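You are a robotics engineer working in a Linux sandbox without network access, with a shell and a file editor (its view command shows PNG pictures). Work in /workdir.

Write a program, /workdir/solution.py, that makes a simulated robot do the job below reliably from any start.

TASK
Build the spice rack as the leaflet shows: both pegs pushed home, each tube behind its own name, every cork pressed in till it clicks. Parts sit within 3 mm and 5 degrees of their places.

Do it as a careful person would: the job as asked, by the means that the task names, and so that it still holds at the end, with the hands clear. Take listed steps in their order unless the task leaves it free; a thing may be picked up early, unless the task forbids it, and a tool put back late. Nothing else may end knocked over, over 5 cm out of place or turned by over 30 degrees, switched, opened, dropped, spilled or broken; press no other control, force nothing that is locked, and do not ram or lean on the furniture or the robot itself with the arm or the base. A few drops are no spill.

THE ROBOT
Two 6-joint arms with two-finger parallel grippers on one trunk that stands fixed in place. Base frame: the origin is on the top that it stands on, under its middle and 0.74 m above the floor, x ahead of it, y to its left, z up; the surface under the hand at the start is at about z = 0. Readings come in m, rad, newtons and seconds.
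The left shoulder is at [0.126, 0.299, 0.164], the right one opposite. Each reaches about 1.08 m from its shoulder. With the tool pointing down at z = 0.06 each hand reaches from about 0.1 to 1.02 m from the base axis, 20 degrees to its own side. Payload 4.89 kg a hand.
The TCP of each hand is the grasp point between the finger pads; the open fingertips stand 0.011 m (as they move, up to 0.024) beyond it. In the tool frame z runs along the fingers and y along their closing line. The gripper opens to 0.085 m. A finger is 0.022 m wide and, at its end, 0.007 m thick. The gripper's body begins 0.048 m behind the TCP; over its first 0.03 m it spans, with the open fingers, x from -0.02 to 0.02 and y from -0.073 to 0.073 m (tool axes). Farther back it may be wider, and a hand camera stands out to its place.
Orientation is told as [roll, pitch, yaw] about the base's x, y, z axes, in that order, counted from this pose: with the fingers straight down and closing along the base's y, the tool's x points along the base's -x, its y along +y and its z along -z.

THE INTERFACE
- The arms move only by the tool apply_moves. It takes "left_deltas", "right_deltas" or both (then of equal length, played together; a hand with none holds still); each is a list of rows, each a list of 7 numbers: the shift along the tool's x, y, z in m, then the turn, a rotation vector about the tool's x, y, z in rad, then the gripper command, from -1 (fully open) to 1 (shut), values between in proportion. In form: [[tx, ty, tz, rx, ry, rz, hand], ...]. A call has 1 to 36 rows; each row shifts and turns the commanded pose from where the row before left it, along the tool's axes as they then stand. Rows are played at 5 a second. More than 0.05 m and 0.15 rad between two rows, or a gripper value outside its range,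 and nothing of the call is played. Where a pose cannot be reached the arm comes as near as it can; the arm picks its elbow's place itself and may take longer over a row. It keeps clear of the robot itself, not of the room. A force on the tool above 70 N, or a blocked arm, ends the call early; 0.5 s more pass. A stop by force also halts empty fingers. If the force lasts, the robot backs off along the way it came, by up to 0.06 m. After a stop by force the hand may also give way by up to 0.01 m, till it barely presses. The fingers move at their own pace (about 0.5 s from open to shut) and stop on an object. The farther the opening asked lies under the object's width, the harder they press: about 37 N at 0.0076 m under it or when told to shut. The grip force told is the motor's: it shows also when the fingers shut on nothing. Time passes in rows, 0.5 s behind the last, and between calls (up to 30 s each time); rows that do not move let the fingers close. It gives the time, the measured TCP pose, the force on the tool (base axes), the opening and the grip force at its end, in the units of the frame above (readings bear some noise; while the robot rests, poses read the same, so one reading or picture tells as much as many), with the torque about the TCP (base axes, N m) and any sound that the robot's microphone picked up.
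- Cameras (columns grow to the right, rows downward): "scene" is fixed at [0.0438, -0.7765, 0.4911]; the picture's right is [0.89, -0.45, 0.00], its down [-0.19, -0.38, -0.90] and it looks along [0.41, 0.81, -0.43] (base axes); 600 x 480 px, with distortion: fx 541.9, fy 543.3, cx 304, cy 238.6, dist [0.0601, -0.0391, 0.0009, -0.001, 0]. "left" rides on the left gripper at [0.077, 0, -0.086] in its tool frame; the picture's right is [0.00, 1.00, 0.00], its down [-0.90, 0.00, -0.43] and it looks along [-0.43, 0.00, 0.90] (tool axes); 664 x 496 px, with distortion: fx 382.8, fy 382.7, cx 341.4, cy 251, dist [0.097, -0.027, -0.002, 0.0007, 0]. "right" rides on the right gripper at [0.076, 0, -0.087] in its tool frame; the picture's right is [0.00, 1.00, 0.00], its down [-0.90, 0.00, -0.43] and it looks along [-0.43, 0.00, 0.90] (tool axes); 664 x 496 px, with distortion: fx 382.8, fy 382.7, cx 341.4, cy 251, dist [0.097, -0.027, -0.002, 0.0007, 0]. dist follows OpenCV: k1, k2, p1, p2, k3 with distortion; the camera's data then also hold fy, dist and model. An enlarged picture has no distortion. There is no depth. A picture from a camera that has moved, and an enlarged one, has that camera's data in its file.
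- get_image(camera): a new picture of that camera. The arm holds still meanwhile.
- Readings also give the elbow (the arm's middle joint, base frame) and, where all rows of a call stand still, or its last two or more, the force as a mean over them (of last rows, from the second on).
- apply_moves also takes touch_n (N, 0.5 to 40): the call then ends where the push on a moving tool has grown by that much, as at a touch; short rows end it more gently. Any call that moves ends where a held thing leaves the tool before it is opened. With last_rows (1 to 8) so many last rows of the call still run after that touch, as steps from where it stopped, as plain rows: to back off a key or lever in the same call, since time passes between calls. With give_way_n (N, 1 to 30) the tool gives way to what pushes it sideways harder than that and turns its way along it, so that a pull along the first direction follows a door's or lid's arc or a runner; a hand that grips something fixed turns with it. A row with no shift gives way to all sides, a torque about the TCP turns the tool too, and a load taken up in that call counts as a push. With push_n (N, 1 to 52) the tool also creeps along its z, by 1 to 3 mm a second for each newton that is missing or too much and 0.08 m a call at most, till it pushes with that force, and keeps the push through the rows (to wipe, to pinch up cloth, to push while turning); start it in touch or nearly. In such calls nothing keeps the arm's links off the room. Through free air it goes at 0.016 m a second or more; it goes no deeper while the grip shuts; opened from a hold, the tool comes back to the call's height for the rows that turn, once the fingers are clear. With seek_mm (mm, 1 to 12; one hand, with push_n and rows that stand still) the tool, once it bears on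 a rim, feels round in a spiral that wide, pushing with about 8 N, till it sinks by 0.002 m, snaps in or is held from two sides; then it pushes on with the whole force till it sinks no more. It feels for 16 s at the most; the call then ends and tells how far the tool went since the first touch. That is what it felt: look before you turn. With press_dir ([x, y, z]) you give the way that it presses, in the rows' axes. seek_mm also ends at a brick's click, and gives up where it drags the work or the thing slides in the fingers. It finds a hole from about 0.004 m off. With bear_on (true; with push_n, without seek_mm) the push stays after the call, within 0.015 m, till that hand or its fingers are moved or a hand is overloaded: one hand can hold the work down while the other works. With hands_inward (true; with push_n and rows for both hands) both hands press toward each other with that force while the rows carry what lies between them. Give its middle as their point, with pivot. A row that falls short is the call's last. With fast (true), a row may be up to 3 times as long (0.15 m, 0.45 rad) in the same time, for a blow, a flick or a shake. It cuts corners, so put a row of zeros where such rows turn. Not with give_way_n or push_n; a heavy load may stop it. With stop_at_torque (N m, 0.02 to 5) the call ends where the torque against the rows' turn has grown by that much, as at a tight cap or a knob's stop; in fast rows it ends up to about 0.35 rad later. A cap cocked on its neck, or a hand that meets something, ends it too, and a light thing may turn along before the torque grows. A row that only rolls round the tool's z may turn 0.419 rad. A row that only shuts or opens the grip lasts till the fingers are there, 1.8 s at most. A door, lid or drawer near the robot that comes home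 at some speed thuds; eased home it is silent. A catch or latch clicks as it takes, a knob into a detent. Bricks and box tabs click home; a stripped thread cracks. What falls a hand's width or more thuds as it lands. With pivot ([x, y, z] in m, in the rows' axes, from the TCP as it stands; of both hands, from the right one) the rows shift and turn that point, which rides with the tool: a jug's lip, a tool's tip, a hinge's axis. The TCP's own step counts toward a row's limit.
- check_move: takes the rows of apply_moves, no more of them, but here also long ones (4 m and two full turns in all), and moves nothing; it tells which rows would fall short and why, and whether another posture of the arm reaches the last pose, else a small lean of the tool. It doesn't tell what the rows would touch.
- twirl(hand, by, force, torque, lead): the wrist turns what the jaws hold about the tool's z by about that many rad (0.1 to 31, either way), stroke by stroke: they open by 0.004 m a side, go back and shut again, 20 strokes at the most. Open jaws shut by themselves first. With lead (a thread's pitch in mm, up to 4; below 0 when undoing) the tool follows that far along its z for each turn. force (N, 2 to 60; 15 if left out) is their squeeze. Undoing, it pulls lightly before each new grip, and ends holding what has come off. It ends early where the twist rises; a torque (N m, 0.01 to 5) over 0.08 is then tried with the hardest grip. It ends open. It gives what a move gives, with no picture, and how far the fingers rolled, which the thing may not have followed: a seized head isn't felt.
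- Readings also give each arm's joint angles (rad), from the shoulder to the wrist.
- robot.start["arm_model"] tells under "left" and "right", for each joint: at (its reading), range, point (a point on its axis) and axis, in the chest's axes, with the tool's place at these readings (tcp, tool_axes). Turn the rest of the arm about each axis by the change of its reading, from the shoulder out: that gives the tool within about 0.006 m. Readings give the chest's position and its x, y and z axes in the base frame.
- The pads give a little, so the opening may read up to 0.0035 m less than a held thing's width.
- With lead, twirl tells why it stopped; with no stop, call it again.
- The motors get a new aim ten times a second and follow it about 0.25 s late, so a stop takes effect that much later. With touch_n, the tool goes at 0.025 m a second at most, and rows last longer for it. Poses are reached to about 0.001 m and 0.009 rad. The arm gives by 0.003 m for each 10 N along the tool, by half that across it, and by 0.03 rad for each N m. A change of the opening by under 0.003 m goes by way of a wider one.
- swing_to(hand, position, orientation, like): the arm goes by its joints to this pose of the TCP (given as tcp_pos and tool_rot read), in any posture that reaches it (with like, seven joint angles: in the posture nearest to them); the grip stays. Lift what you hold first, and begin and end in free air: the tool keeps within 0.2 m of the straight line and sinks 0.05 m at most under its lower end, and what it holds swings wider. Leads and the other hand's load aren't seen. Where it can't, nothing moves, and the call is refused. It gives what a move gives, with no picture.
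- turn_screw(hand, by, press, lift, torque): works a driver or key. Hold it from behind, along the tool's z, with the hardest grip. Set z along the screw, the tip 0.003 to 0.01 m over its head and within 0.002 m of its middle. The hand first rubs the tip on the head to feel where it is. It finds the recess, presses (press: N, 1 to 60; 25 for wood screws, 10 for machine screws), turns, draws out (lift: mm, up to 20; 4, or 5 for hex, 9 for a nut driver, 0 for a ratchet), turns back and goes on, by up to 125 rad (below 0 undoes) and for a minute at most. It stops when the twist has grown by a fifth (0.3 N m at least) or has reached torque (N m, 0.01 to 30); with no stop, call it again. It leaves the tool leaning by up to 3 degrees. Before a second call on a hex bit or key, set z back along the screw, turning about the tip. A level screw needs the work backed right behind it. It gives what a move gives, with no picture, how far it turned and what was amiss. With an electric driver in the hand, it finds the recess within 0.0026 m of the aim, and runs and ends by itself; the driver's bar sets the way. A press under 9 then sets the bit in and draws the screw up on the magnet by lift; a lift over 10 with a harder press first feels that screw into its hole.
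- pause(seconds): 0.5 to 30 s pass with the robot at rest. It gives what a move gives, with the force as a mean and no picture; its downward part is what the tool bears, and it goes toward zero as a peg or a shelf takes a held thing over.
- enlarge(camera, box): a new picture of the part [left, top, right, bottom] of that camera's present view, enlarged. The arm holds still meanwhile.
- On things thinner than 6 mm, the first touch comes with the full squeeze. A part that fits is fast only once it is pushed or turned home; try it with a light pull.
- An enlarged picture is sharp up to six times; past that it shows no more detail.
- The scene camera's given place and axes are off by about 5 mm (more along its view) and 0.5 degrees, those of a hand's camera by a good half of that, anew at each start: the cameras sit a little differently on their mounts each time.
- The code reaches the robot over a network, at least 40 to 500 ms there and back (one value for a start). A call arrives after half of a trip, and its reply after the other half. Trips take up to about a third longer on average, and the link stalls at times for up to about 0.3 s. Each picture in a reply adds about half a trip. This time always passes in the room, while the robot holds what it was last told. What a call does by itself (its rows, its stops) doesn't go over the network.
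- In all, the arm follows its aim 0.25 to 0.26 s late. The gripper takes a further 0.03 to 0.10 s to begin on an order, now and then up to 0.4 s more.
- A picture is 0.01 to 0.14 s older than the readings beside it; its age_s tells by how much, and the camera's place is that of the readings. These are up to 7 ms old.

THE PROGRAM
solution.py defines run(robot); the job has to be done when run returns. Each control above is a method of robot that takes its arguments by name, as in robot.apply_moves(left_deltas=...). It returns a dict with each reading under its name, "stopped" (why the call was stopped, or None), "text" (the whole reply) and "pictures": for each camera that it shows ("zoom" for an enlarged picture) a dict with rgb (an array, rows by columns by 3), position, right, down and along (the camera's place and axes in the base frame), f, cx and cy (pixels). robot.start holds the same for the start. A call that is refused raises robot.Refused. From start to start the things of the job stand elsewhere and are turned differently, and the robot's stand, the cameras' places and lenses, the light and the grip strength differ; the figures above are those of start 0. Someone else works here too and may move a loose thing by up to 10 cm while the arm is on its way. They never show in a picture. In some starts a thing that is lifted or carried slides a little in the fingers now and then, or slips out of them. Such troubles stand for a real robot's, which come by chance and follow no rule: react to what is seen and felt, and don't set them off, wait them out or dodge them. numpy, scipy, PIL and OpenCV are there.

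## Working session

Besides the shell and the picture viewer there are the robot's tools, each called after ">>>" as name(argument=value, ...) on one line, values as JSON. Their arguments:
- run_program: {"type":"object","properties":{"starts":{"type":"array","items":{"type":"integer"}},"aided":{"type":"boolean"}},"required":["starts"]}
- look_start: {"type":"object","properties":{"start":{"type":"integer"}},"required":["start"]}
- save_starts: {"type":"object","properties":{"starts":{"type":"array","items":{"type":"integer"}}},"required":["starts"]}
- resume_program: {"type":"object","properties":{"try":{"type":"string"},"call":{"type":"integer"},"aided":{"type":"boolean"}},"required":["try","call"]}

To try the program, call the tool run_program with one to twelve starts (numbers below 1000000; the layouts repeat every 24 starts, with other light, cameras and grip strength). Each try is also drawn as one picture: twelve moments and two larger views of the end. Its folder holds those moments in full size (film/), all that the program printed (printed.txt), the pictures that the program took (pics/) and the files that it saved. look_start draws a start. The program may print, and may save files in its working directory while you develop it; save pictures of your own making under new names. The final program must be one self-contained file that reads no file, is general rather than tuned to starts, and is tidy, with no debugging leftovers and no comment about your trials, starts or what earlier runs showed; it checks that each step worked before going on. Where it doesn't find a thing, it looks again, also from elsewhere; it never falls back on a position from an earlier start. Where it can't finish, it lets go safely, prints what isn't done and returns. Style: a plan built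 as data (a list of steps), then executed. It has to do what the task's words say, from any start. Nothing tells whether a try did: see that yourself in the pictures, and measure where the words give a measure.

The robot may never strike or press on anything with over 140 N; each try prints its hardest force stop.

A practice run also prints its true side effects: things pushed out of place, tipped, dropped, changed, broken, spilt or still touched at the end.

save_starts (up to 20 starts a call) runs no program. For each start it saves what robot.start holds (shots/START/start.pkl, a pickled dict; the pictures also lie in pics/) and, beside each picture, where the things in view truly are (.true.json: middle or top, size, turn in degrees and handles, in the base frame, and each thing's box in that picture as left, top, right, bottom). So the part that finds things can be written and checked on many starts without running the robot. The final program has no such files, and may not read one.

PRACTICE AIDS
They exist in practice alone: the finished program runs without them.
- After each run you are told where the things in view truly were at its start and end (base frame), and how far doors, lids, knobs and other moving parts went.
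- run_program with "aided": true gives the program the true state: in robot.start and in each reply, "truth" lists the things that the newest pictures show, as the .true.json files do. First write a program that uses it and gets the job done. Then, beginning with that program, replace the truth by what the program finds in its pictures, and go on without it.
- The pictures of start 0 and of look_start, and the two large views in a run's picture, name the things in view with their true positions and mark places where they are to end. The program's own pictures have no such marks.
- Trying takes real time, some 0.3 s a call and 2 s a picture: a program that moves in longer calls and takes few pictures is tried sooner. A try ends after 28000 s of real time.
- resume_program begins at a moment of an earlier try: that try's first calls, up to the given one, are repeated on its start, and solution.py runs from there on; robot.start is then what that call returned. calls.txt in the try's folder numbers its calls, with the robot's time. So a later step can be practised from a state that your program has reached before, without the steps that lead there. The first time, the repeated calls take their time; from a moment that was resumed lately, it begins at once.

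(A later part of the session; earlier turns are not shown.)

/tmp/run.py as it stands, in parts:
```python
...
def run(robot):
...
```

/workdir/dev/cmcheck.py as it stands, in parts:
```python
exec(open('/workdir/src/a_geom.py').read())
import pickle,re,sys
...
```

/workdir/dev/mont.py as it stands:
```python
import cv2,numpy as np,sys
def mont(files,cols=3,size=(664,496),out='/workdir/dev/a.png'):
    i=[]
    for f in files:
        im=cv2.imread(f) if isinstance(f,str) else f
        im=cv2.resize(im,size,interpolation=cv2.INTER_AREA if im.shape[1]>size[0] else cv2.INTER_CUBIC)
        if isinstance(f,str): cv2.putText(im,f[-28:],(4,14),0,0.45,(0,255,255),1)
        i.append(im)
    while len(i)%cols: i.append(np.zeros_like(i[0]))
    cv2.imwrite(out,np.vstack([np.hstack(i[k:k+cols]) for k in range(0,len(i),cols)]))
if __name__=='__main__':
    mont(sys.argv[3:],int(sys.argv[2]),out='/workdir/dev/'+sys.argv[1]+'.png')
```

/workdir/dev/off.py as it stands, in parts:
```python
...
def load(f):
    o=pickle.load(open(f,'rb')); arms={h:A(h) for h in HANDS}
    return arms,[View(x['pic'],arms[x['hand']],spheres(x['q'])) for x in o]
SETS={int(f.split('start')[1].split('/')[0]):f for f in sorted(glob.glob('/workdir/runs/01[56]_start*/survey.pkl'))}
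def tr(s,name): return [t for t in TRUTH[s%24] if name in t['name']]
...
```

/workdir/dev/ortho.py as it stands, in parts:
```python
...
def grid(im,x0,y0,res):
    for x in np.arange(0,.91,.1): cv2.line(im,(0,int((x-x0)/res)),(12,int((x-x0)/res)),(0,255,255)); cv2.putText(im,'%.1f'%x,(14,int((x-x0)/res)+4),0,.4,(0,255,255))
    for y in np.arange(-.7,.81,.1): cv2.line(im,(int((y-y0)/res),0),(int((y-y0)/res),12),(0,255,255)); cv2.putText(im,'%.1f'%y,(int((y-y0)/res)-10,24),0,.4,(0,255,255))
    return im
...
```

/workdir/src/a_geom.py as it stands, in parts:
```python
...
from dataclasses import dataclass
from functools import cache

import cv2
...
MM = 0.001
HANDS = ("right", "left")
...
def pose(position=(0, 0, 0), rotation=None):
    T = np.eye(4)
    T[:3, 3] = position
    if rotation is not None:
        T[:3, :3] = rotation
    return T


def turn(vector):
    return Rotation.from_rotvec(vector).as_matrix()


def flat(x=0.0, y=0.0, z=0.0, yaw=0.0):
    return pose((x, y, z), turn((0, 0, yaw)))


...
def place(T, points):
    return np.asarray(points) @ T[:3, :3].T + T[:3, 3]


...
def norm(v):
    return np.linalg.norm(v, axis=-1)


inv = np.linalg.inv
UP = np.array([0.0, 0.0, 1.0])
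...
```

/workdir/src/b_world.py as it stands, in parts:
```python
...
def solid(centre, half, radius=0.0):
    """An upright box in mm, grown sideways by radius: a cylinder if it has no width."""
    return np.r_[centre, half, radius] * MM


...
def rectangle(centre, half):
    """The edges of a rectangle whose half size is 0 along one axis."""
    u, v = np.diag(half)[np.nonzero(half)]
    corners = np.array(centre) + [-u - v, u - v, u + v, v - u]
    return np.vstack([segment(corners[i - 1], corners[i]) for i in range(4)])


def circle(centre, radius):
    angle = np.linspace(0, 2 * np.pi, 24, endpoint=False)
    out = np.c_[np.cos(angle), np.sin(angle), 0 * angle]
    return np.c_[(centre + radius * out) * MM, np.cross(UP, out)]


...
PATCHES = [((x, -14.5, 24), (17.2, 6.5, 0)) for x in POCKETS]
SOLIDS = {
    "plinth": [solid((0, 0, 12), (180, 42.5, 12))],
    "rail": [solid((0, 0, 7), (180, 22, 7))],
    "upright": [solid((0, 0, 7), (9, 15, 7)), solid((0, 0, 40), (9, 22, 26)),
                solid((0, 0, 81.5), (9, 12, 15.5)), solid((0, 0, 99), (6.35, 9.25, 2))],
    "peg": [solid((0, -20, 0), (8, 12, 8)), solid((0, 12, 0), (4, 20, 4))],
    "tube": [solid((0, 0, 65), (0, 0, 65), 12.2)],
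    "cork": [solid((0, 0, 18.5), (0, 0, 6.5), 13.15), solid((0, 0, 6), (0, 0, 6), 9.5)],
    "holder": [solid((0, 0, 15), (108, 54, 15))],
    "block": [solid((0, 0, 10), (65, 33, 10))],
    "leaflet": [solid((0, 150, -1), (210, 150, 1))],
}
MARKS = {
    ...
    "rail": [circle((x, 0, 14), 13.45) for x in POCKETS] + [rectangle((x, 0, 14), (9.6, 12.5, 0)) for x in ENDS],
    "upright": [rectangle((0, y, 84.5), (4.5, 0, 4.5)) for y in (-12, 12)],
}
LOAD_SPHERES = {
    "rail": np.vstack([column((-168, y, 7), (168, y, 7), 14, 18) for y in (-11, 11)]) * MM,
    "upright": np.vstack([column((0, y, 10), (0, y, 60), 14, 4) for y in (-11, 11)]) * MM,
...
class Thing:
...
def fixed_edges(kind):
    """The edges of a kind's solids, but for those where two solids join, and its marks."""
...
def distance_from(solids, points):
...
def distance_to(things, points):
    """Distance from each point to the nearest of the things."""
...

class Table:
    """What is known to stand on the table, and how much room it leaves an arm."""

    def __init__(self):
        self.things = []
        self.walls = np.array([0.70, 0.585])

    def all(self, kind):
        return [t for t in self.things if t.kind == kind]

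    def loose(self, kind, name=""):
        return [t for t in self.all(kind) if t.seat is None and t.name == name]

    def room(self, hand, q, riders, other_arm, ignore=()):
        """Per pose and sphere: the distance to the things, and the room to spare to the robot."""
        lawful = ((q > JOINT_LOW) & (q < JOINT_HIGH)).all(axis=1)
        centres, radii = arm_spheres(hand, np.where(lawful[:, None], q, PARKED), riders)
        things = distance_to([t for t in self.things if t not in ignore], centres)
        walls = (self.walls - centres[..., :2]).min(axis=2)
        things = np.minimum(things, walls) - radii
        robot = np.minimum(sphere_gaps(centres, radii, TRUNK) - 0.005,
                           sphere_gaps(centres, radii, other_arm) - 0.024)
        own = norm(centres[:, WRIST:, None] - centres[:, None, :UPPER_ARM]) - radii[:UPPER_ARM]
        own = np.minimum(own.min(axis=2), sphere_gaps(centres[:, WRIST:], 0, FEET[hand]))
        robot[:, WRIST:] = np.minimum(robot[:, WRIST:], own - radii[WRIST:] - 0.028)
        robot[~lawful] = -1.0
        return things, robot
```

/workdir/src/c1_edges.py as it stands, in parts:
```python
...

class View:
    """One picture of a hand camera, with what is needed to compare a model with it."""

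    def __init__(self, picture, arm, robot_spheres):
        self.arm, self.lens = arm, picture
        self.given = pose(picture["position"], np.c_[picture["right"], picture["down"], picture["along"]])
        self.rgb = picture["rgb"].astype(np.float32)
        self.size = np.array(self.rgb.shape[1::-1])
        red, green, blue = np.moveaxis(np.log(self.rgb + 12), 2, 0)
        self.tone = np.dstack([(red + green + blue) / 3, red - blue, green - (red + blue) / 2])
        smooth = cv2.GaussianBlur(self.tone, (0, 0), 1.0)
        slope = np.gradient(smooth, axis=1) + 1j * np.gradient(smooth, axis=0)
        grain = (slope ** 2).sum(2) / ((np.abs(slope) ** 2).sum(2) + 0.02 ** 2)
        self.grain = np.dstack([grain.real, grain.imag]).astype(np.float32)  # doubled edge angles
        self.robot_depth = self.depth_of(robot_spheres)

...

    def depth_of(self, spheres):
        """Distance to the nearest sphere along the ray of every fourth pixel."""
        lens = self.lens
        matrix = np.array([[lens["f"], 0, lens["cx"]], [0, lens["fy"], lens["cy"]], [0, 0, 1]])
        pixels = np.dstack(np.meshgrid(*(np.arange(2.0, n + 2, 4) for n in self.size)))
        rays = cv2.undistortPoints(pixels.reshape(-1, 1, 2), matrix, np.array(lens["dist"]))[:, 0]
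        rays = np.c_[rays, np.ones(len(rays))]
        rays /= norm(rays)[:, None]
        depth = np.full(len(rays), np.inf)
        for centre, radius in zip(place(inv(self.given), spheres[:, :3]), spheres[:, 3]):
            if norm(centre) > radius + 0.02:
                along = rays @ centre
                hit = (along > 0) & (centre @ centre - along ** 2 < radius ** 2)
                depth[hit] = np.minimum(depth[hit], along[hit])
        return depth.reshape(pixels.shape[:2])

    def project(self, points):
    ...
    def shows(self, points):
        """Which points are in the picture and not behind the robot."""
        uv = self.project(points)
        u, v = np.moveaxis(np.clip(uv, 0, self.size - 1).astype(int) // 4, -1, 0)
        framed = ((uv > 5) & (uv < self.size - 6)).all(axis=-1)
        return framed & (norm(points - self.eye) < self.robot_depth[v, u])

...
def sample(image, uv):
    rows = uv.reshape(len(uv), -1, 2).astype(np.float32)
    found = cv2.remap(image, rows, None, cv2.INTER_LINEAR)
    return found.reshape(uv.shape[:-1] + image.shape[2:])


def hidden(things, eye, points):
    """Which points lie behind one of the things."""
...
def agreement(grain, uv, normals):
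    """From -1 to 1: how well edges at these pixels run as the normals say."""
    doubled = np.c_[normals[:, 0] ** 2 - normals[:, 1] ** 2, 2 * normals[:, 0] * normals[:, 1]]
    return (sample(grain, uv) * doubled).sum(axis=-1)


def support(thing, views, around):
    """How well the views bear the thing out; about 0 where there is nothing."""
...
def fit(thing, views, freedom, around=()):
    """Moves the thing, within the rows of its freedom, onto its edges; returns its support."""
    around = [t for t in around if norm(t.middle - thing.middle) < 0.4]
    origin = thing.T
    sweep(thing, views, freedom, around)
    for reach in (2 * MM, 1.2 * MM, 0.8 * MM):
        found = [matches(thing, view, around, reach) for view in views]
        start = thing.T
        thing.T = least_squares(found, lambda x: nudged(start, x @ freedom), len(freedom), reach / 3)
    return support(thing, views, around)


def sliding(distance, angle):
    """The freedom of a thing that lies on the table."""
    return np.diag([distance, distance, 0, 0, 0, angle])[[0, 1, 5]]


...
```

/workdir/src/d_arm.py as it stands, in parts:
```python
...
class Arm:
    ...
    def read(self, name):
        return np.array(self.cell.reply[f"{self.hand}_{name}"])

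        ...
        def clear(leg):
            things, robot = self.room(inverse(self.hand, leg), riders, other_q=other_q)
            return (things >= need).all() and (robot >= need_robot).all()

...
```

View /workdir/dev/a.png

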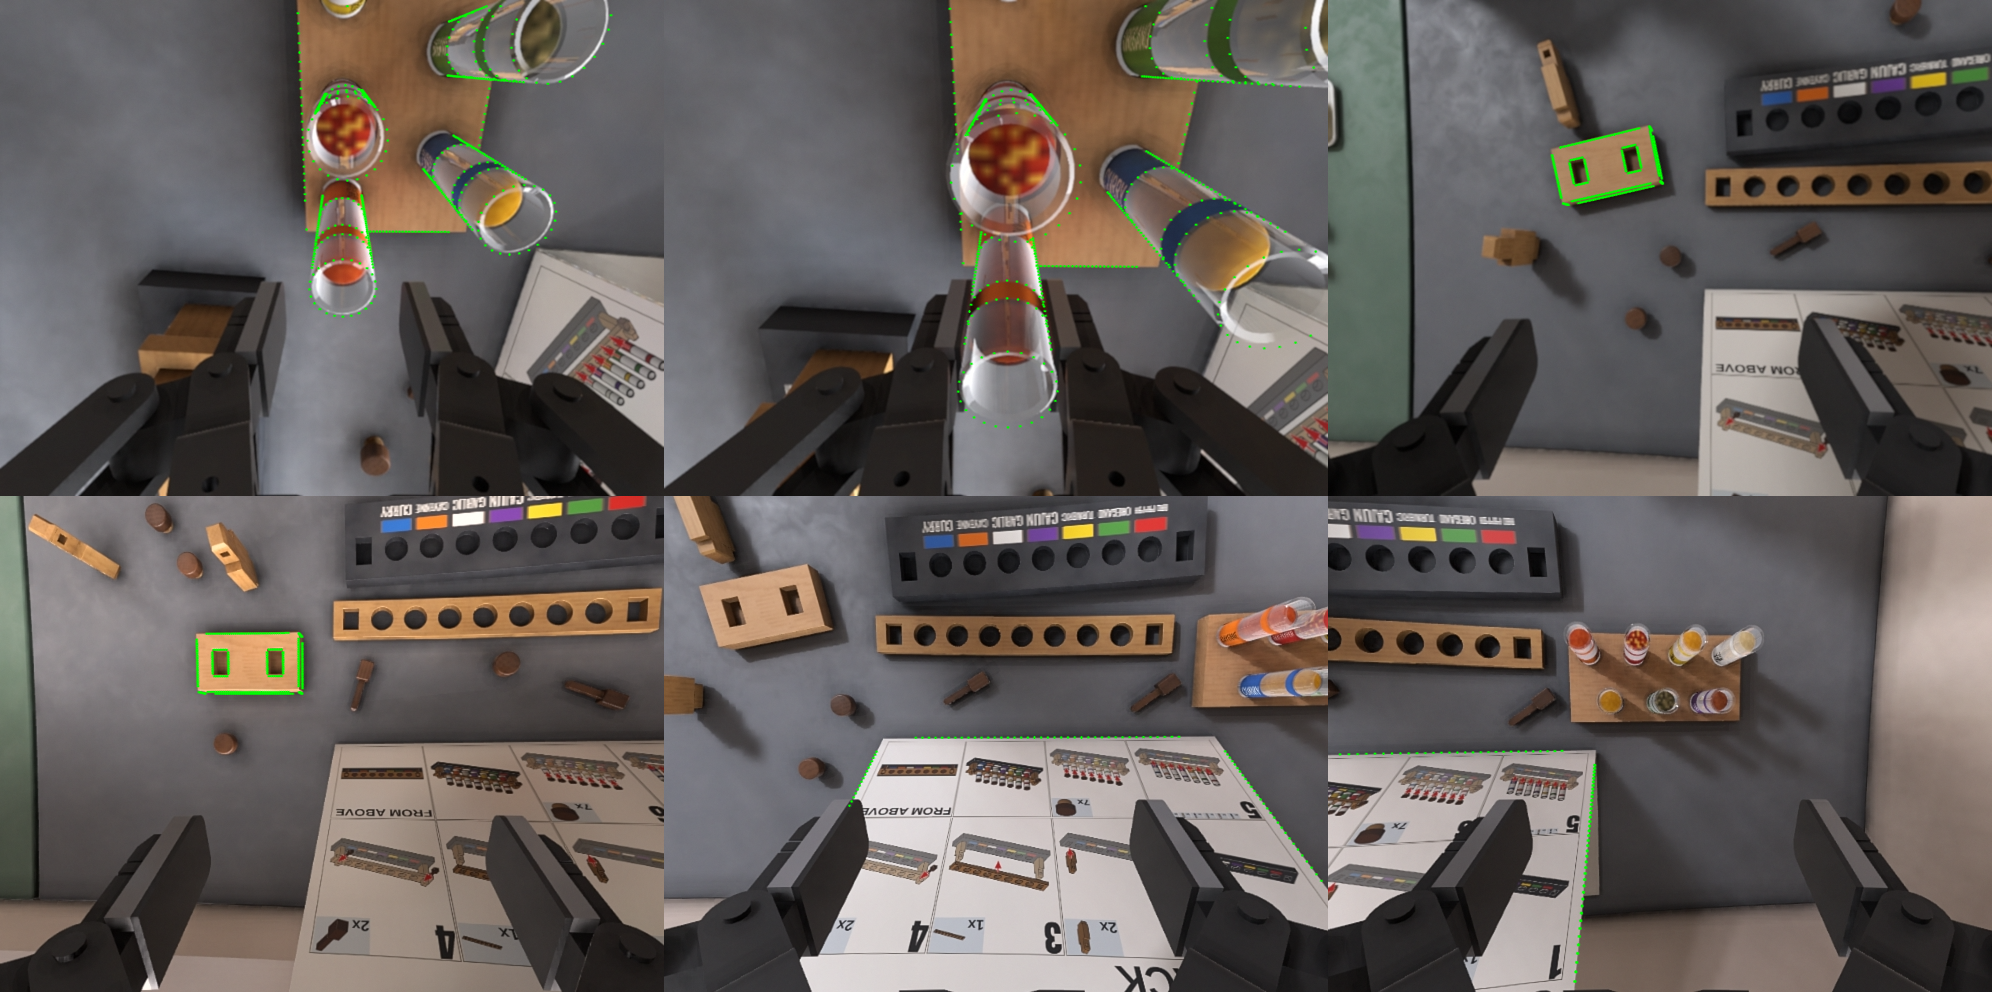

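```bash
cd /workdir; python3 - <<'E'
s=open('/workdir/src/b_world.py').read()
s=s.replace('''    "holder": [solid((0, 0, 15), (108, 54, 15))],
    "block": [solid((0, 0, 10), (65, 33, 10))],
    "leaflet": [solid((0, 150, -1), (210, 150, 1))],
''','''    "holder": [solid((0, 0, 14), (104.5, 52, 14))],
    "block": [solid((0, 0, 11), (65, 35, 11))],
    "leaflet": [solid((0, 150, -0.5), (210, 150, 0.5))],
''')
s=s.replace('"tube": [solid((0, 0, 65), (0, 0, 65), 12.2)]','"tube": [solid((0, 0, 65), (0, 0, 65), 12.3)]')
s=s.replace('''for y in (-12, 12)],
}''','''for y in (-12, 12)],
    "tube": [circle((0, 0, z), 12.3) for z in (22, 59, 97.5, 107.5)],
    "block": [rectangle((x, 0, 22), (10, 16, 0)) for x in (-35, 35)],
}''')
s=s.replace("        self.walls = np.array([0.70, 0.585])\n","        self.low, self.high = np.array([0.02, -0.6]), np.array([0.75, 0.7])\n")
s=s.replace("walls = (self.walls - centres[..., :2]).min(axis=2)","walls = (self.high - WALL_MARGIN - centres[..., :2]).min(axis=2)")
s=s.replace("class Table:","WALL_MARGIN = np.array([0.05, 0.01])  # a window frame and sill stand out of the front wall\n\n\nclass Table:")
open('/workdir/src/b_world.py','w').write(s)
E
cat > src/c2_search.py <<'E'


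# ---------------------------------------------------------------- searching the table

FOUND = 0.45
CELL = 2.5 * MM


def tipped(height, x=0.0, y=0.0):
    return pose((0, 0, height * MM), turn(np.radians((x, y, 0))))


# Ways to rest on the table: the pose, the range of its turn, and the heights at which it is sought.
RESTS = {
    "plinth": [(tipped(0), (0, 360), (24,))],
    "leaflet": [(tipped(4, x=60), (-120, -60), (12, 60))],
    "holder": [(tipped(0), (0, 180), (26,))],
    "rail": [(tipped(0), (0, 180), (12,))],
    "block": [(tipped(0), (0, 180), (20,))],
    "upright": [(tipped(0), (0, 180), (45, 85)), (tipped(22, x=90), (0, 360), (30,)),
                (tipped(9, y=90), (0, 360), (16,))],
    "peg": [(tipped(8), (0, 360), (11,))],
    "cork": [(tipped(0), (0, 1), (22,))],
}
SLOTS = [(x, y) for x in range(-81, 82, 27) for y in (-29, 29)]


def silhouette(view, things):
    mask = np.zeros(view.rgb.shape[:2], np.uint8)
    corners = np.array([(x, y, z) for x in (-1, 1) for y in (-1, 1) for z in (-1, 1)])
    for thing in things:
        for s in SOLIDS[thing.kind]:
            points = s[:3] + corners * (s[3:6] + MM)
            if s[6]:
                points = (points[:2, None] + circle((0, 0, 0), s[6] / MM)[:, :3]).reshape(-1, 3)
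            points = np.linspace(points[:, None], points[None, ::len(points) // 8], 5).reshape(-1, 3)
            cv2.fillConvexPoly(mask, cv2.convexHull(view.project(place(thing.T, points)).astype(np.int32)), 1)
    return mask


def table_tone(view):
    points = np.mgrid[0.1:0.7:0.01, -0.48:0.58:0.01, 0:1].reshape(3, -1).T
    return np.median(sample(view.tone, view.project(points[view.shows(points)])), axis=0)


def likeness(view, kind):
    """From 0 to 1 for each pixel: bright for the plinth's patches and for paper, else wooden."""
    tone = view.tone - table_tone(view)
    if kind == "plinth":
        value = (np.log(view.rgb.max(axis=2) + 12) - table_tone(view)[0] + 0.2) / 0.6
    elif kind == "leaflet":
        value = tone[..., 0] / 0.4 - np.abs(tone[..., 1]) / 0.5
    else:
        value = tone[..., 1] / 0.35
    return np.clip(value, 0, 1).astype(np.float32)


def layer(views, maps, masks, grid):
    """How much all views that show a grid point agree that the sought stuff is there."""
    lowest, total, count = np.ones(grid.shape[:2]), 0, 0
    for view, values, mask in zip(views, maps, masks):
        uv = view.project(grid)
        shown = view.shows(grid) & (sample(mask, uv) == 0)
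        value = sample(values, uv)
        lowest, total, count = np.where(shown, np.minimum(lowest, value), lowest), total + value * shown, count + shown
    return (lowest * (count > 0) + total / np.maximum(count, 1)).astype(np.float32) / 2


def candidates(kind, views, known, low, high, count):
    """Poses at which layers cut through the views look most like cuts through the kind."""
    maps, masks = [likeness(view, kind) for view in views], [silhouette(view, known) for view in views]
    xs, ys = (np.arange(a, b, CELL) for a, b in zip(low, high))
    solids = [solid(centre, np.add(half, UP)) for centre, half in PATCHES] if kind == "plinth" else SOLIDS[kind]
    radius = norm(fixed_edges(kind)[:, :3]).max()
    span = np.arange(-int(radius / CELL) - 5, int(radius / CELL) + 6) * CELL
    poses = []
    for rest, (first, last), heights in RESTS[kind]:
        layers = [layer(views, maps, masks, np.stack(np.meshgrid(xs, ys, z * MM, indexing="ij"), -1)[:, :, 0])
                  for z in heights]
        peaks = []
        for yaw in np.arange(np.radians(first), np.radians(last), min(0.26, 9 * MM / radius)):
            score = 0
            for z, image in zip(heights, layers):
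                cut = np.stack(np.meshgrid(span, span, z * MM, indexing="ij"), -1)[:, :, 0]
                away = distance_from(solids, place(inv(flat(yaw=yaw) @ rest), cut))
                inside, rim = away < 1.3 * MM, (away > 3 * MM) & (away < 9 * MM)
                kernel = inside / inside.sum() - rim / rim.sum()
                score = score + cv2.filter2D(image, -1, kernel, borderType=cv2.BORDER_CONSTANT) / len(heights)
            tops = np.argwhere((score > 0.12) & (score == cv2.dilate(score, np.ones((7, 7)))))
            peaks += [(score[i, j], xs[i], ys[j], yaw) for i, j in tops]
        chosen = []
        for peak in sorted(peaks, reverse=True):
            if len(chosen) < count and not any(np.hypot(peak[1] - p[1], peak[2] - p[2]) < 0.015
                                               and np.cos(peak[3] - p[3]) > 0.7 for p in chosen):
                chosen.append(peak)
        poses += [flat(x, y, 0, yaw) @ rest for _, x, y, yaw in chosen]
    return poses


def overlaps(thing, others):
    points = np.vstack([place(thing.T, 0.85 * fixed_edges(thing.kind)[:, :3]
                              + 0.15 * place(inv(thing.T), thing.middle)), thing.middle])
    return (distance_to(others, points) == 0).mean() > 0.1


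def search(kind, count, views, known, low, high):
    """Up to count things of a kind that lie between low and high and are not among the known."""
    radius = norm(fixed_edges(kind)[:, :2]).max()
    freedom = sliding(0.02, 0.03) if kind == "leaflet" else sliding(0.008, min(0.25, 0.009 / radius))
    rated = []
    for T in candidates(kind, views, known, low, high, count + 4):
        thing = Thing(kind, T)
        rated.append((fit(thing, views, freedom, known), thing))
    found = []
    for score, thing in sorted(rated, key=lambda pair: -pair[0]):
        if len(found) < count and score > FOUND and not overlaps(thing, known + found):
            found.append(thing)
    DEBUG.append((kind, sorted([(round(s, 2), t in found) for s, t in rated], reverse=True)))
    return found


def tubes_in(holder, views, known, count):
    tubes = [Thing("tube", holder.T @ flat(x * MM, y * MM, 8 * MM)) for x, y in SLOTS]
    tubes = sorted(tubes, key=lambda tube: -support(tube, views, known))[:count]
    return [tube for tube in tubes if fit(tube, views, sliding(0.003, 0)[:2], known + tubes) > FOUND]


def border(views, known, axis, near, far):
    """Where the table ends along an axis: the first long straight edge from near to far."""
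    across = np.arange(0.1, 0.72, 0.01) if axis else np.arange(-0.5, 0.6, 0.015)
    for at in np.arange(near, far, np.sign(far - near) * 2 * MM):
        points = np.insert(np.c_[across, 0 * across], axis, at, axis=1)
        marks = [np.zeros(10)]
        for view in views:
            shown = points[view.shows(points) & ~hidden(known, view.eye, points)]
            if len(shown):
                uv = view.project(shown)
                along = view.project(shown + MM * np.eye(3)[1 - axis]) - uv
                marks.append(agreement(view.grain, uv, along[:, ::-1] * [1, -1] / norm(along)[:, None]))
        if np.concatenate(marks).mean() > 0.6:
            return at
    return None


def colour(thing, points, normals, views, around):
    """The chroma of the thing's surface at these points, against that of the table."""
    points, normals = place(thing.T, points), normals @ thing.T[:3, :3].T
    tones, weights = [np.zeros((1, 2))], [[1e-6]]
    for view in views:
        facing = ((view.eye - points) * normals).sum(axis=1) / norm(view.eye - points)
        good = (facing > 0.1) & view.shows(points) & ~hidden(around, view.eye, points)
        if good.any():
            tones.append((sample(view.tone, view.project(points[good])) - table_tone(view))[:, 1:])
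            weights.append(facing[good] ** 2)
    return np.average(np.vstack(tones), axis=0, weights=np.concatenate(weights))


def patch_colours(plinth, views, around):
    spots = np.array([(x, y, 0) for x in (-10, 0, 10) for y in (-2, 2)])
    return np.array([colour(plinth, (centre + spots) * MM, UP + 0 * spots, views, around) for centre, _ in PATCHES])


def tube_colour(tube, views, around):
    rings = np.vstack([circle((0, 0, z), 12.3) for z in (28, 54, 101, 104)])
    return colour(tube, rings[:, :3], np.cross(rings[:, 3:], UP), views, around)
E
cat > /tmp/t4.py <<'E'
exec(open('/workdir/dev/off.py').read())
M=pickle.load(open('dev/mounts.pkl','rb')); DEBUG=[]
NAME={'plinth':'plinth','rail':'rail','upright':'upright','peg':'peg','cork':'stopper','tube':'tube'}
OUT={}
for s in ([int(a) for a in sys.argv[1:]] or SETS):
    arms,V=load(SETS[s]); t0=time.time(); tb=Table(); DEBUG.clear()
    pl=search('plinth',1,V[:4],[],tb.low,tb.high); pr=search('plinth',1,V[8:12],[],tb.low,tb.high)
    for h in HANDS: arms[h].mount=M[s][h]
    K=(pl or pr)[:1]; fit(K[0],V,sliding(.008,.03))
    K+=search('leaflet',1,V,K,tb.low,tb.high)
    b=[border(V,K,0,.66,.9),border(V,K,1,.52,.9),border(V,K,1,-.44,-.8)]
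    tb.high=np.array([b[0] or .7,b[1] or .58]); tb.low[1]=b[2] or -.6
    K+=search('holder',1,V,K,tb.low,tb.high)
    K+=tubes_in(K[-1],V,K,7)
    for k,n in (('rail',1),('block',1),('upright',2),('peg',2),('cork',7)): K+=search(k,n,V,K,tb.low,tb.high)
    err={}
    for k,n in NAME.items():
        e=[min([norm((t.middle if k!='upright' else place(t.T,[0,0,.0505]))[:2]-u['centre'][:2] if k!='peg' else t.T[:2,3]-u['centre'][:2]) for t in K if t.kind==k]+[9]) for u in tr(s,n)]
        err[k]=(sum(t.kind==k for t in K),round(max(e)*1e3,1))
    print(s,'%.0fs'%(time.time()-t0),'borders',np.round(np.array(b,float),3),' '.join(f'{k}:{a}/{e}' for k,(a,e) in err.items()))
    print('    ',' '.join('%s[%s|%s]'%(k,min([a for a,f in r if f],default=None),max([a for a,f in r if not f],default=None)) for k,r in DEBUG),flush=True)
    tubes=[t for t in K if t.kind=='tube']
    OUT[s]=dict(things=[(t.kind,t.T) for t in K],low=tb.low,high=tb.high,patch=patch_colours(K[0],V,K),tubes={min(tr(s,'tube'),key=lambda u:norm(t.T[:2,3]-u['centre'][:2]))['name']:tube_colour(t,V,K) for t in tubes})
    pickle.dump(OUT[s],open(f'/tmp/found{s}.pkl','wb'))
E
export OMP_NUM_THREADS=1 OPENBLAS_NUM_THREADS=1; (python3 /tmp/t4.py 0 1 3 4 5 7 8 9 12 13 > /tmp/o1 2>&1 &  python3 /tmp/t4.py 15 17 18 20 21 22 26 34 35 > /tmp/o2 2>&1; wait); cat /tmp/o1 /tmp/o2
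```

```text
0 20s borders [  nan  0.69 -0.5 ] plinth:1/28.5 rail:1/0.8 upright:2/0.9 peg:2/0.7 cork:7/1.4 tube:7/1.2
     plinth[0.46|0.14] plinth[0.84|0.16] leaflet[None|0.45] holder[0.74|0.35] rail[0.92|0.68] block[0.87|0.53] upright[0.74|0.31] peg[0.62|0.34] cork[0.76|0.25]
1 19s borders [  nan  0.69 -0.5 ] plinth:1/1.8 rail:1/1.7 upright:2/1.5 peg:2/0.9 cork:7/1.5 tube:7/1.9
     plinth[0.77|0.41] plinth[0.82|0.61] leaflet[None|None] holder[0.72|0.39] rail[0.9|0.68] block[0.88|0.2] upright[0.74|0.61] peg[0.65|0.41] cork[0.69|0.35]
3 22s borders [ 0.87  0.69 -0.5 ] plinth:1/1.5 rail:1/1.6 upright:2/1.1 peg:2/1.4 cork:7/1.4 tube:7/2.3
     plinth[None|0.12] plinth[0.88|0.52] leaflet[None|0.38] holder[0.78|0.36] rail[0.95|0.5] block[0.87|0.59] upright[0.65|0.42] peg[0.69|0.42] cork[0.76|0.32]
4 21s borders [ 0.88  0.59 -0.6 ] plinth:1/1.0 rail:1/0.9 upright:2/1.4 peg:2/0.9 cork:7/1.1 tube:7/0.9
     plinth[0.84|0.37] plinth[0.82|0.44] leaflet[None|0.22] holder[0.73|0.54] rail[0.92|0.73] block[0.9|0.19] upright[0.76|0.76] peg[0.69|0.36] cork[0.7|0.34]
5 19s borders [  nan  0.69 -0.5 ] plinth:1/0.8 rail:1/1.1 upright:2/1.4 peg:2/1.5 cork:7/0.9 tube:7/1.9
     plinth[None|0.15] plinth[0.83|0.52] leaflet[None|0.4] holder[0.78|0.41] rail[0.89|0.68] block[0.76|0.38] upright[0.64|0.27] peg[0.67|0.34] cork[0.63|0.48]
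7 18s borders [  nan  0.69 -0.5 ] plinth:1/1.5 rail:1/1.4 upright:2/0.9 peg:2/2.2 cork:7/1.1 tube:7/1.7
     plinth[0.86|0.4] plinth[0.88|0.37] leaflet[None|None] holder[0.81|0.39] rail[0.89|0.42] block[0.88|0.19] upright[0.7|0.72] peg[0.69|0.45] cork[0.8|0.34]
8 19s borders [  nan  0.69 -0.5 ] plinth:1/0.9 rail:1/0.6 upright:2/0.4 peg:2/1.6 cork:7/1.1 tube:7/1.6
     plinth[None|0.17] plinth[0.89|0.7] leaflet[None|None] holder[0.77|0.47] rail[0.93|0.55] block[0.88|0.24] upright[0.69|0.71] peg[0.68|0.17] cork[0.77|0.44]
9 17s borders [  nan  0.69 -0.49] plinth:1/0.9 rail:1/1.4 upright:2/1.9 peg:2/1.6 cork:7/1.5 tube:7/1.8
     plinth[0.8|0.41] plinth[0.77|0.61] leaflet[None|0.35] holder[0.73|0.36] rail[0.91|0.38] block[0.86|0.53] upright[0.74|0.48] peg[0.67|0.31] cork[0.77|0.41]
Traceback (most recent call last):
  File "/tmp/t4.py", line 9, in <module>
    K=(pl or pr)[:1]; fit(K[0],V,sliding(.008,.03))
                          ~^^^
IndexError: list index out of range
Traceback (most recent call last):
  File "/tmp/t4.py", line 9, in <module>
    K=(pl or pr)[:1]; fit(K[0],V,sliding(.008,.03))
                          ~^^^
IndexError: list index out of range
```

```bash
cd /workdir; cat > /tmp/t5.py <<'E'
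exec(open('/workdir/dev/off.py').read())
ims=[]
for s in (12,15,0):
    arms,V=load(SETS[s]); tb=Table(); xs,ys=(np.arange(a,b,CELL) for a,b in zip(tb.low,tb.high))
    for kind,vs,z in (('plinth',V[:4],24),('plinth',V[8:12],24),('leaflet',V,12)):
        maps=[likeness(v,kind) for v in vs]; masks=[silhouette(v,[]) for v in vs]
        L=layer(vs,maps,masks,np.stack(np.meshgrid(xs,ys,z*MM,indexing='ij'),-1)[:,:,0]); im=cv2.cvtColor((L*255).astype(np.uint8),cv2.COLOR_GRAY2BGR)
        for T in candidates(kind,vs,[],tb.low,tb.high,3):
            p=(place(T,[[-.1,0,0],[.1,0,0]])[:,:2]-tb.low)/CELL; cv2.arrowedLine(im,tuple(p[0,::-1].astype(int)),tuple(p[1,::-1].astype(int)),(0,0,255))
        ims.append(im)
mont(ims,3,size=(660,370))
E
python3 /tmp/t5.py
```

```text
(no output)
```

View /workdir/dev/a.png

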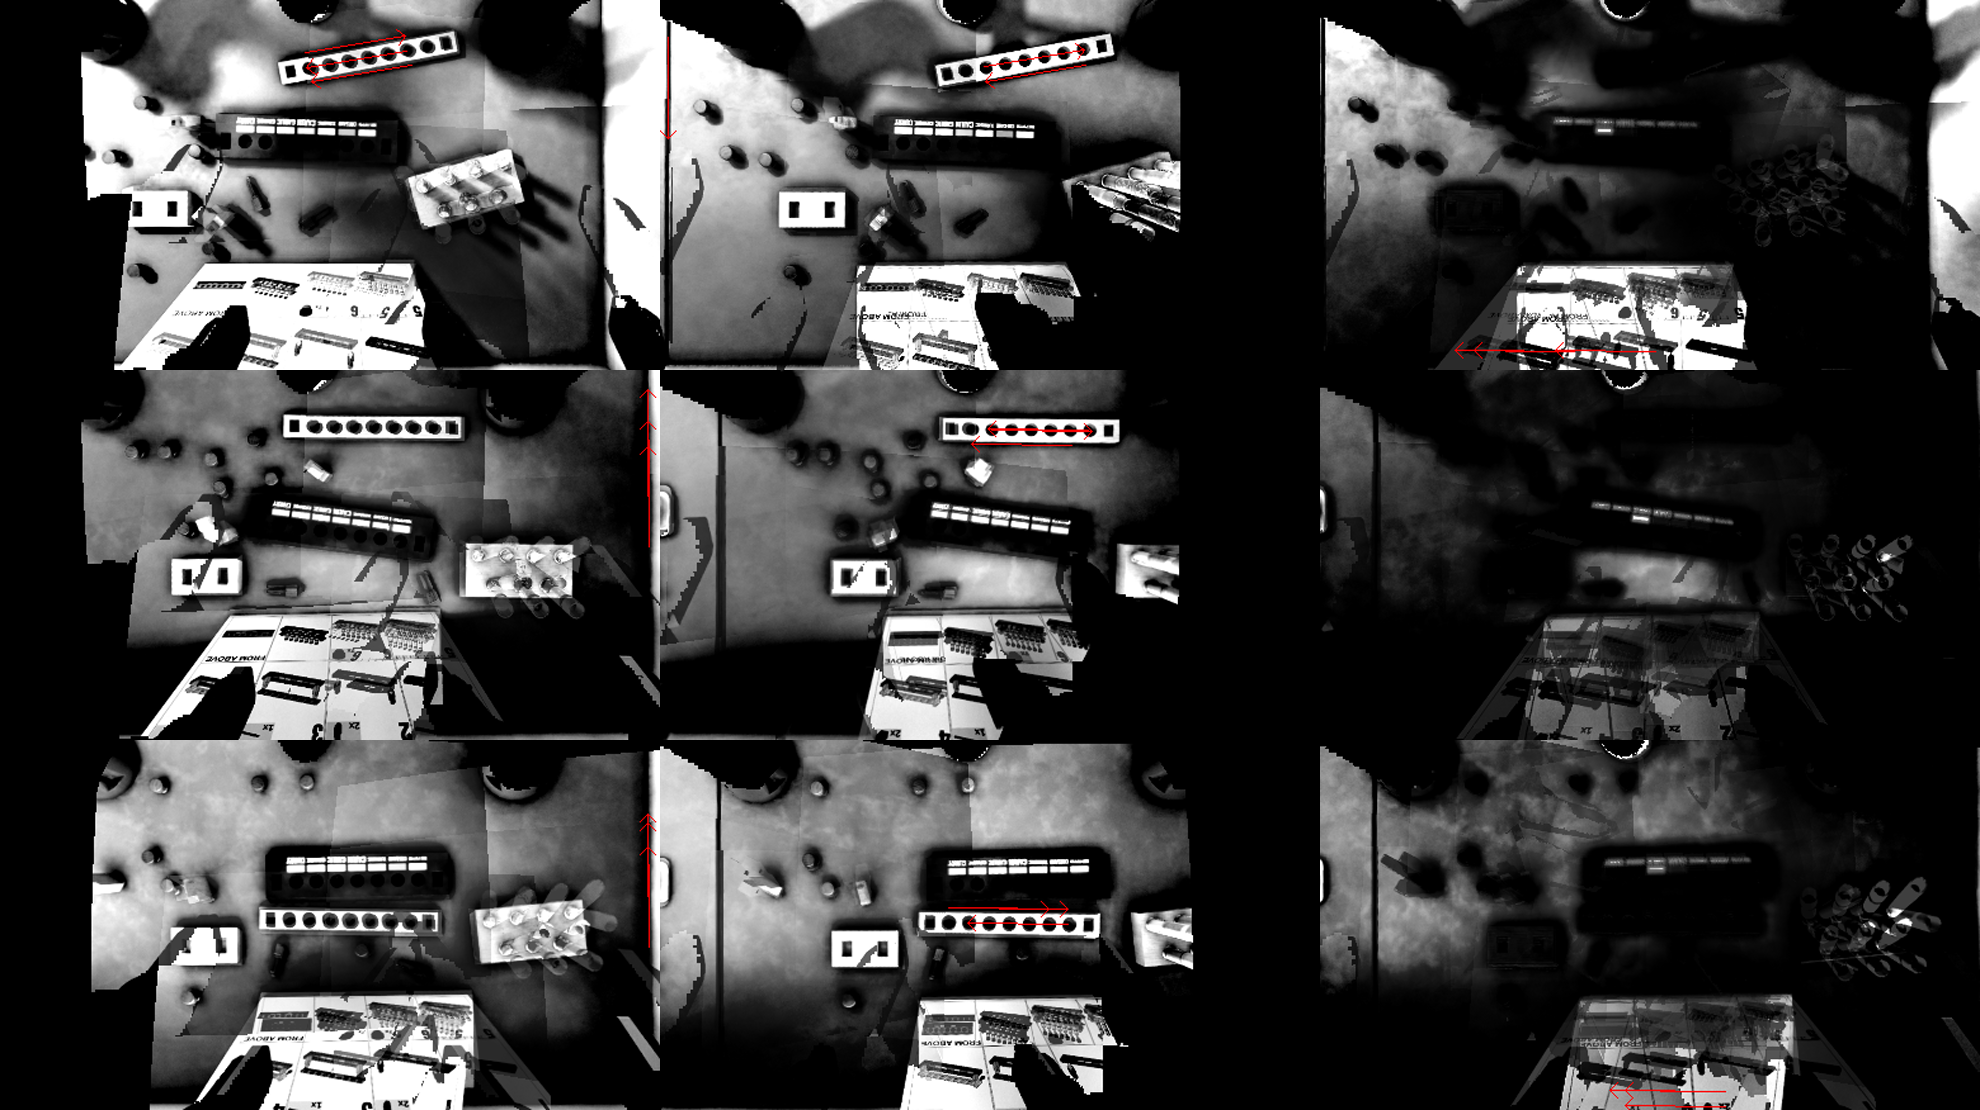

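```bash
cd /workdir; python3 - <<'E'
s=open('/workdir/src/c1_edges.py').read()
s=s.replace('''        smooth = cv2.GaussianBlur(self.tone, (0, 0), 1.0)
        slope = np.gradient(smooth, axis=1) + 1j * np.gradient(smooth, axis=0)
        grain = (slope ** 2).sum(2) / ((np.abs(slope) ** 2).sum(2) + 0.02 ** 2)
        self.grain = np.dstack([grain.real, grain.imag]).astype(np.float32)  # doubled edge angles
''','''        self.grain = grain_of(self.tone)
''')
s=s.replace('''class View:''','''def grain_of(tone):
    """Cosine and sine of twice the angle of the edge's normal at each pixel; 0 off edges."""
    smooth = cv2.GaussianBlur(tone, (0, 0), 1.0)
    slope = np.gradient(smooth, axis=1) + 1j * np.gradient(smooth, axis=0)
    grain = (slope ** 2).sum(axis=2) / ((np.abs(slope) ** 2).sum(axis=2) + 0.02 ** 2)
    return np.dstack([grain.real, grain.imag]).astype(np.float32)


class View:''')
s=s.replace("    origin = thing.T\n","")
s=s.replace("        return depth.reshape(pixels.shape[:2])\n","        return cv2.erode(depth.reshape(pixels.shape[:2]), np.ones((3, 3)))\n")
s=s.replace("depth = np.full(len(rays), np.inf)","depth = np.full(len(rays), 9.0)")
open('/workdir/src/c1_edges.py','w').write(s)
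s=open('/workdir/src/c2_search.py').read()
a=s.index('def likeness'); b=s.index('def overlaps')
s=s[:a]+'''def layer(kind, views, masks, grid):
    """A level cut through all views: how wooden it is, or for other stuff how its edges run."""
    lowest, total, count = 1, 0, 0
    for view, mask in zip(views, masks):
        uv = view.project(grid)
        shown = (view.shows(grid) & (sample(mask, uv) == 0))[..., None]
        tone = sample(view.tone, uv) - view.table_tone
        value = grain_of(tone) if kind in NOT_WOOD else np.clip(tone[..., 1:2] / 0.35, 0, 1)
        lowest, total, count = np.minimum(lowest, np.where(shown, value, 1)), total + value * shown, count + shown
    mean = total / np.maximum(count, 1)
    return mean if kind in NOT_WOOD else (mean + lowest * (count > 0)) / 2


def pattern(kind, T, z, cells):
    """What the layer at height z holds around a thing of this kind at pose T."""
    if kind in NOT_WOOD:
        edges = fixed_edges(kind)
        points, along = place(T, edges[:, :3]), edges[:, 3:] @ T[:3, :3].T
        level = np.abs(points[:, 2] - z) < 2 * MM
        doubled = np.c_[along[:, 0] ** 2 - along[:, 1] ** 2, -2 * along[:, 0] * along[:, 1]]
        kernel = np.zeros((2 * cells + 1, 2 * cells + 1, 2))
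        np.add.at(kernel, tuple(np.round(points[level, :2] / CELL).astype(int).T + cells), doubled[level])
        return kernel / level.sum()
    span = np.arange(-cells, cells + 1) * CELL
    away = distance_from(SOLIDS[kind], place(inv(T), np.stack(np.meshgrid(span, span, z, indexing="ij"), -1)))
    inside, rim = away < 1.3 * MM, (away > 3 * MM) & (away < 9 * MM)
    return inside / inside.sum() - rim / rim.sum()


def candidates(kind, views, known, low, high, count):
    """Poses at which the layers look most like the kind."""
    masks = [silhouette(view, known) for view in views]
    xs, ys = (np.arange(a, b, CELL) for a, b in zip(low, high))
    radius = norm(fixed_edges(kind)[:, :3]).max()
    poses = []
    for rest, (first, last), heights in RESTS[kind]:
        grids = [np.stack(np.meshgrid(xs, ys, z * MM, indexing="ij"), -1)[:, :, 0] for z in heights]
        layers = np.dstack([layer(kind, views, masks, grid) for grid in grids]).astype(np.float32)
        peaks = []
        for yaw in np.arange(np.radians(first), np.radians(last), min(0.26, 8 * MM / radius)):
            kernels = np.dstack([pattern(kind, flat(yaw=yaw) @ rest, z * MM, int(radius / CELL) + 5)
                                 for z in heights])
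            score = sum(cv2.filter2D(layers[..., i], -1, kernels[..., i], borderType=cv2.BORDER_CONSTANT)
                        for i in range(layers.shape[2])) / len(heights)
            tops = np.argwhere((score > 0.12) & (score == cv2.dilate(score, np.ones((7, 7)))))
            peaks += [(score[i, j], xs[i], ys[j], yaw) for i, j in tops]
        chosen = []
        for peak in sorted(peaks, reverse=True):
            if len(chosen) < count and not any(np.hypot(peak[1] - p[1], peak[2] - p[2]) < 0.015
                                               and np.cos(peak[3] - p[3]) > 0.7 for p in chosen):
                chosen.append(peak)
        poses += [flat(x, y, 0, yaw) @ rest for _, x, y, yaw in chosen]
    return poses


'''+s[b:]
a=s.index('def table_tone'); b=s.index('def layer')
s=s[:a]+s[b:]
s=s.replace('table_tone(view)','view.table_tone').replace('(-120, -60), (12, 60))','(-120, -60), (4,))').replace('SLOTS =','NOT_WOOD = ("plinth", "leaflet")\nSLOTS =')
open('/workdir/src/c2_search.py','w').write(s)
s=open('/workdir/src/c1_edges.py').read()
s=s.replace('''    def depth_of(''','''    @cached_property
    def table_tone(self):
        points = np.mgrid[0.05:0.7:0.01, -0.48:0.58:0.01, 0:1].reshape(3, -1).T
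        return np.median(sample(self.tone, self.project(points[self.shows(points)])), axis=0)

    def depth_of(''')
open('/workdir/src/c1_edges.py','w').write(s)
g=open('/workdir/src/a_geom.py').read().replace('import cache\n','import cache, cached_property\n'); open('/workdir/src/a_geom.py','w').write(g)
E
export OMP_NUM_THREADS=1 OPENBLAS_NUM_THREADS=1; (python3 /tmp/t4.py 0 1 3 4 5 7 8 9 12 13 > /tmp/o1 2>&1 &  python3 /tmp/t4.py 15 17 18 20 21 22 26 34 35 > /tmp/o2 2>&1; wait); cat /tmp/o1 /tmp/o2
```

```text
0 20s borders [ 0.75  0.69 -0.5 ] plinth:1/0.2 rail:1/0.8 upright:2/0.9 peg:2/0.8 cork:7/1.4 tube:7/1.3
     plinth[0.82|0.68] plinth[0.83|0.67] leaflet[0.83|0.75] holder[0.74|0.48] rail[0.93|0.51] block[0.89|0.26] upright[0.74|0.3] peg[0.63|0.42] cork[0.76|0.31]
1 21s borders [ 0.75  0.69 -0.5 ] plinth:1/1.8 rail:1/1.6 upright:2/1.5 peg:2/0.7 cork:7/1.5 tube:7/1.9
     plinth[0.77|0.62] plinth[0.82|0.61] leaflet[0.89|0.89] holder[0.73|0.38] rail[0.91|0.42] block[0.91|0.16] upright[0.74|0.41] peg[0.66|0.42] cork[0.72|0.34]
3 23s borders [ 0.75  0.69 -0.5 ] plinth:1/1.5 rail:1/1.6 upright:2/1.2 peg:2/1.4 cork:7/1.4 tube:7/2.3
     plinth[0.87|0.73] plinth[0.88|0.71] leaflet[0.9|0.89] holder[0.79|0.37] rail[0.95|0.5] block[0.89|0.36] upright[0.65|0.31] peg[0.71|0.43] cork[0.76|0.25]
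4 23s borders [ 0.74  0.59 -0.6 ] plinth:1/1.0 rail:1/0.9 upright:2/1.4 peg:2/0.9 cork:7/1.1 tube:7/0.9
     plinth[0.84|0.66] plinth[0.82|0.66] leaflet[0.96|0.96] holder[0.73|0.54] rail[0.93|0.7] block[0.92|0.33] upright[0.77|0.77] peg[0.7|0.35] cork[0.71|0.25]
5 23s borders [ 0.74  0.69 -0.5 ] plinth:1/0.8 rail:1/1.1 upright:2/1.4 peg:2/1.5 cork:7/0.9 tube:7/1.9
     plinth[0.82|0.69] plinth[0.83|0.69] leaflet[0.92|0.92] holder[0.78|0.41] rail[0.89|0.69] block[0.77|0.46] upright[0.66|0.53] peg[0.68|0.39] cork[0.69|0.41]
7 22s borders [ 0.75  0.69 -0.5 ] plinth:1/1.5 rail:1/1.3 upright:2/0.9 peg:2/2.0 cork:7/1.1 tube:7/1.6
     plinth[0.86|0.72] plinth[0.88|0.64] leaflet[0.85|0.84] holder[0.81|0.4] rail[0.9|0.63] block[0.91|0.26] upright[0.71|0.59] peg[0.7|0.45] cork[0.8|0.38]
8 20s borders [ 0.74  0.69 -0.5 ] plinth:1/1.4 rail:1/0.6 upright:2/0.4 peg:2/1.6 cork:7/1.1 tube:7/1.6
     plinth[0.77|0.65] plinth[0.89|0.7] leaflet[0.92|0.92] holder[0.76|0.35] rail[0.94|0.73] block[0.9|0.25] upright[0.71|0.71] peg[0.7|0.36] cork[0.78|0.36]
9 19s borders [ 0.74  0.69 -0.49] plinth:1/0.9 rail:1/1.4 upright:2/4.4 peg:2/2.0 cork:7/1.7 tube:7/1.8
     plinth[0.8|0.62] plinth[0.77|0.62] leaflet[0.86|0.85] holder[0.73|0.36] rail[0.93|0.73] block[0.89|0.2] upright[0.5|0.48] peg[0.67|0.4] cork[0.77|0.4]
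12 22s borders [ 0.74  0.59 -0.6 ] plinth:1/0.8 rail:1/1.5 upright:2/1.2 peg:2/0.7 cork:7/1.0 tube:7/1.7
     plinth[0.84|0.69] plinth[0.8|0.68] leaflet[0.92|0.92] holder[0.74|0.47] rail[0.9|0.63] block[0.9|0.22] upright[0.75|0.77] peg[0.69|0.41] cork[0.69|0.29]
13 22s borders [ 0.74  0.64 -0.55] plinth:1/1.3 rail:1/1.0 upright:2/1.3 peg:2/1.7 cork:7/1.2 tube:7/1.3
     plinth[0.76|0.66] plinth[0.78|0.69] leaflet[0.84|0.84] holder[0.76|0.44] rail[0.9|0.45] block[0.9|0.18] upright[0.71|0.26] peg[0.64|0.35] cork[0.76|0.4]
15 21s borders [ 0.74  0.69 -0.5 ] plinth:1/0.8 rail:1/0.5 upright:2/0.6 peg:2/0.8 cork:7/0.7 tube:7/0.8
     plinth[0.8|0.68] plinth[0.73|0.6] leaflet[0.84|0.83] holder[0.78|0.47] rail[0.91|0.4] block[0.93|0.58] upright[0.74|0.5] peg[0.72|0.39] cork[0.79|0.3]
17 21s borders [ 0.74  0.59 -0.59] plinth:1/2.0 rail:1/1.9 upright:2/0.7 peg:2/1.6 cork:7/1.4 tube:7/2.3
     plinth[0.8|0.66] plinth[0.84|0.65] leaflet[0.89|0.87] holder[0.78|0.39] rail[0.92|0.72] block[0.94|0.31] upright[0.75|0.35] peg[0.69|0.41] cork[0.78|0.18]
18 23s borders [ 0.74  0.59 -0.59] plinth:1/1.2 rail:1/1.6 upright:2/0.8 peg:2/2.0 cork:7/1.4 tube:7/1.9
     plinth[0.82|0.67] plinth[0.84|0.66] leaflet[0.92|0.89] holder[0.77|0.4] rail[0.93|0.44] block[0.87|0.36] upright[0.71|0.29] peg[0.7|0.42] cork[0.75|0.32]
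20 20s borders [ 0.74  0.59 -0.6 ] plinth:1/1.3 rail:1/1.0 upright:2/0.7 peg:2/1.5 cork:7/2.3 tube:0/9000.0
     plinth[0.73|0.57] plinth[0.78|0.61] leaflet[0.94|0.94] holder[None|0.23] rail[0.88|0.57] block[0.92|0.3] upright[0.68|0.79] peg[0.62|0.43] cork[0.68|0.26]
21 25s borders [ 0.74  0.69 -0.5 ] plinth:1/0.9 rail:1/0.7 upright:2/0.6 peg:2/1.2 cork:7/0.8 tube:7/1.5
     plinth[0.82|0.68] plinth[0.82|0.65] leaflet[0.91|0.69] holder[0.75|0.47] rail[0.94|0.77] block[0.9|0.25] upright[0.68|0.57] peg[0.7|0.38] cork[0.74|0.29]
22 21s borders [ 0.74  0.69 -0.5 ] plinth:1/0.9 rail:1/0.8 upright:2/1.6 peg:2/0.9 cork:7/1.0 tube:7/2.0
     plinth[0.72|0.57] plinth[0.83|0.63] leaflet[0.54|0.46] holder[0.72|0.51] rail[0.92|0.39] block[0.91|0.36] upright[0.61|0.72] peg[0.7|0.48] cork[0.79|0.42]
26 20s borders [ 0.74  0.59 -0.6 ] plinth:1/0.9 rail:1/0.9 upright:2/1.0 peg:2/1.3 cork:7/1.3 tube:0/9000.0
     plinth[0.85|0.69] plinth[0.86|0.7] leaflet[0.93|0.93] holder[None|0.41] rail[0.92|0.53] block[0.94|0.65] upright[0.69|0.27] peg[0.69|0.33] cork[0.69|0.21]
34 22s borders [ 0.74  0.59 -0.6 ] plinth:1/1.9 rail:1/1.0 upright:2/0.5 peg:2/1.2 cork:7/1.7 tube:7/2.5
     plinth[0.83|0.7] plinth[0.8|0.67] leaflet[0.88|0.88] holder[0.7|0.4] rail[0.91|0.76] block[0.91|0.63] upright[0.74|0.74] peg[0.69|0.42] cork[0.67|0.24]
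35 21s borders [ 0.74  0.59 -0.6 ] plinth:1/1.1 rail:1/0.6 upright:2/1.4 peg:2/1.4 cork:7/2.8 tube:7/1.8
     plinth[0.68|0.57] plinth[0.78|0.67] leaflet[0.93|0.93] holder[0.65|0.43] rail[0.94|0.73] block[0.88|0.22] upright[0.72|0.72] peg[0.7|0.34] cork[0.66|0.25]
```

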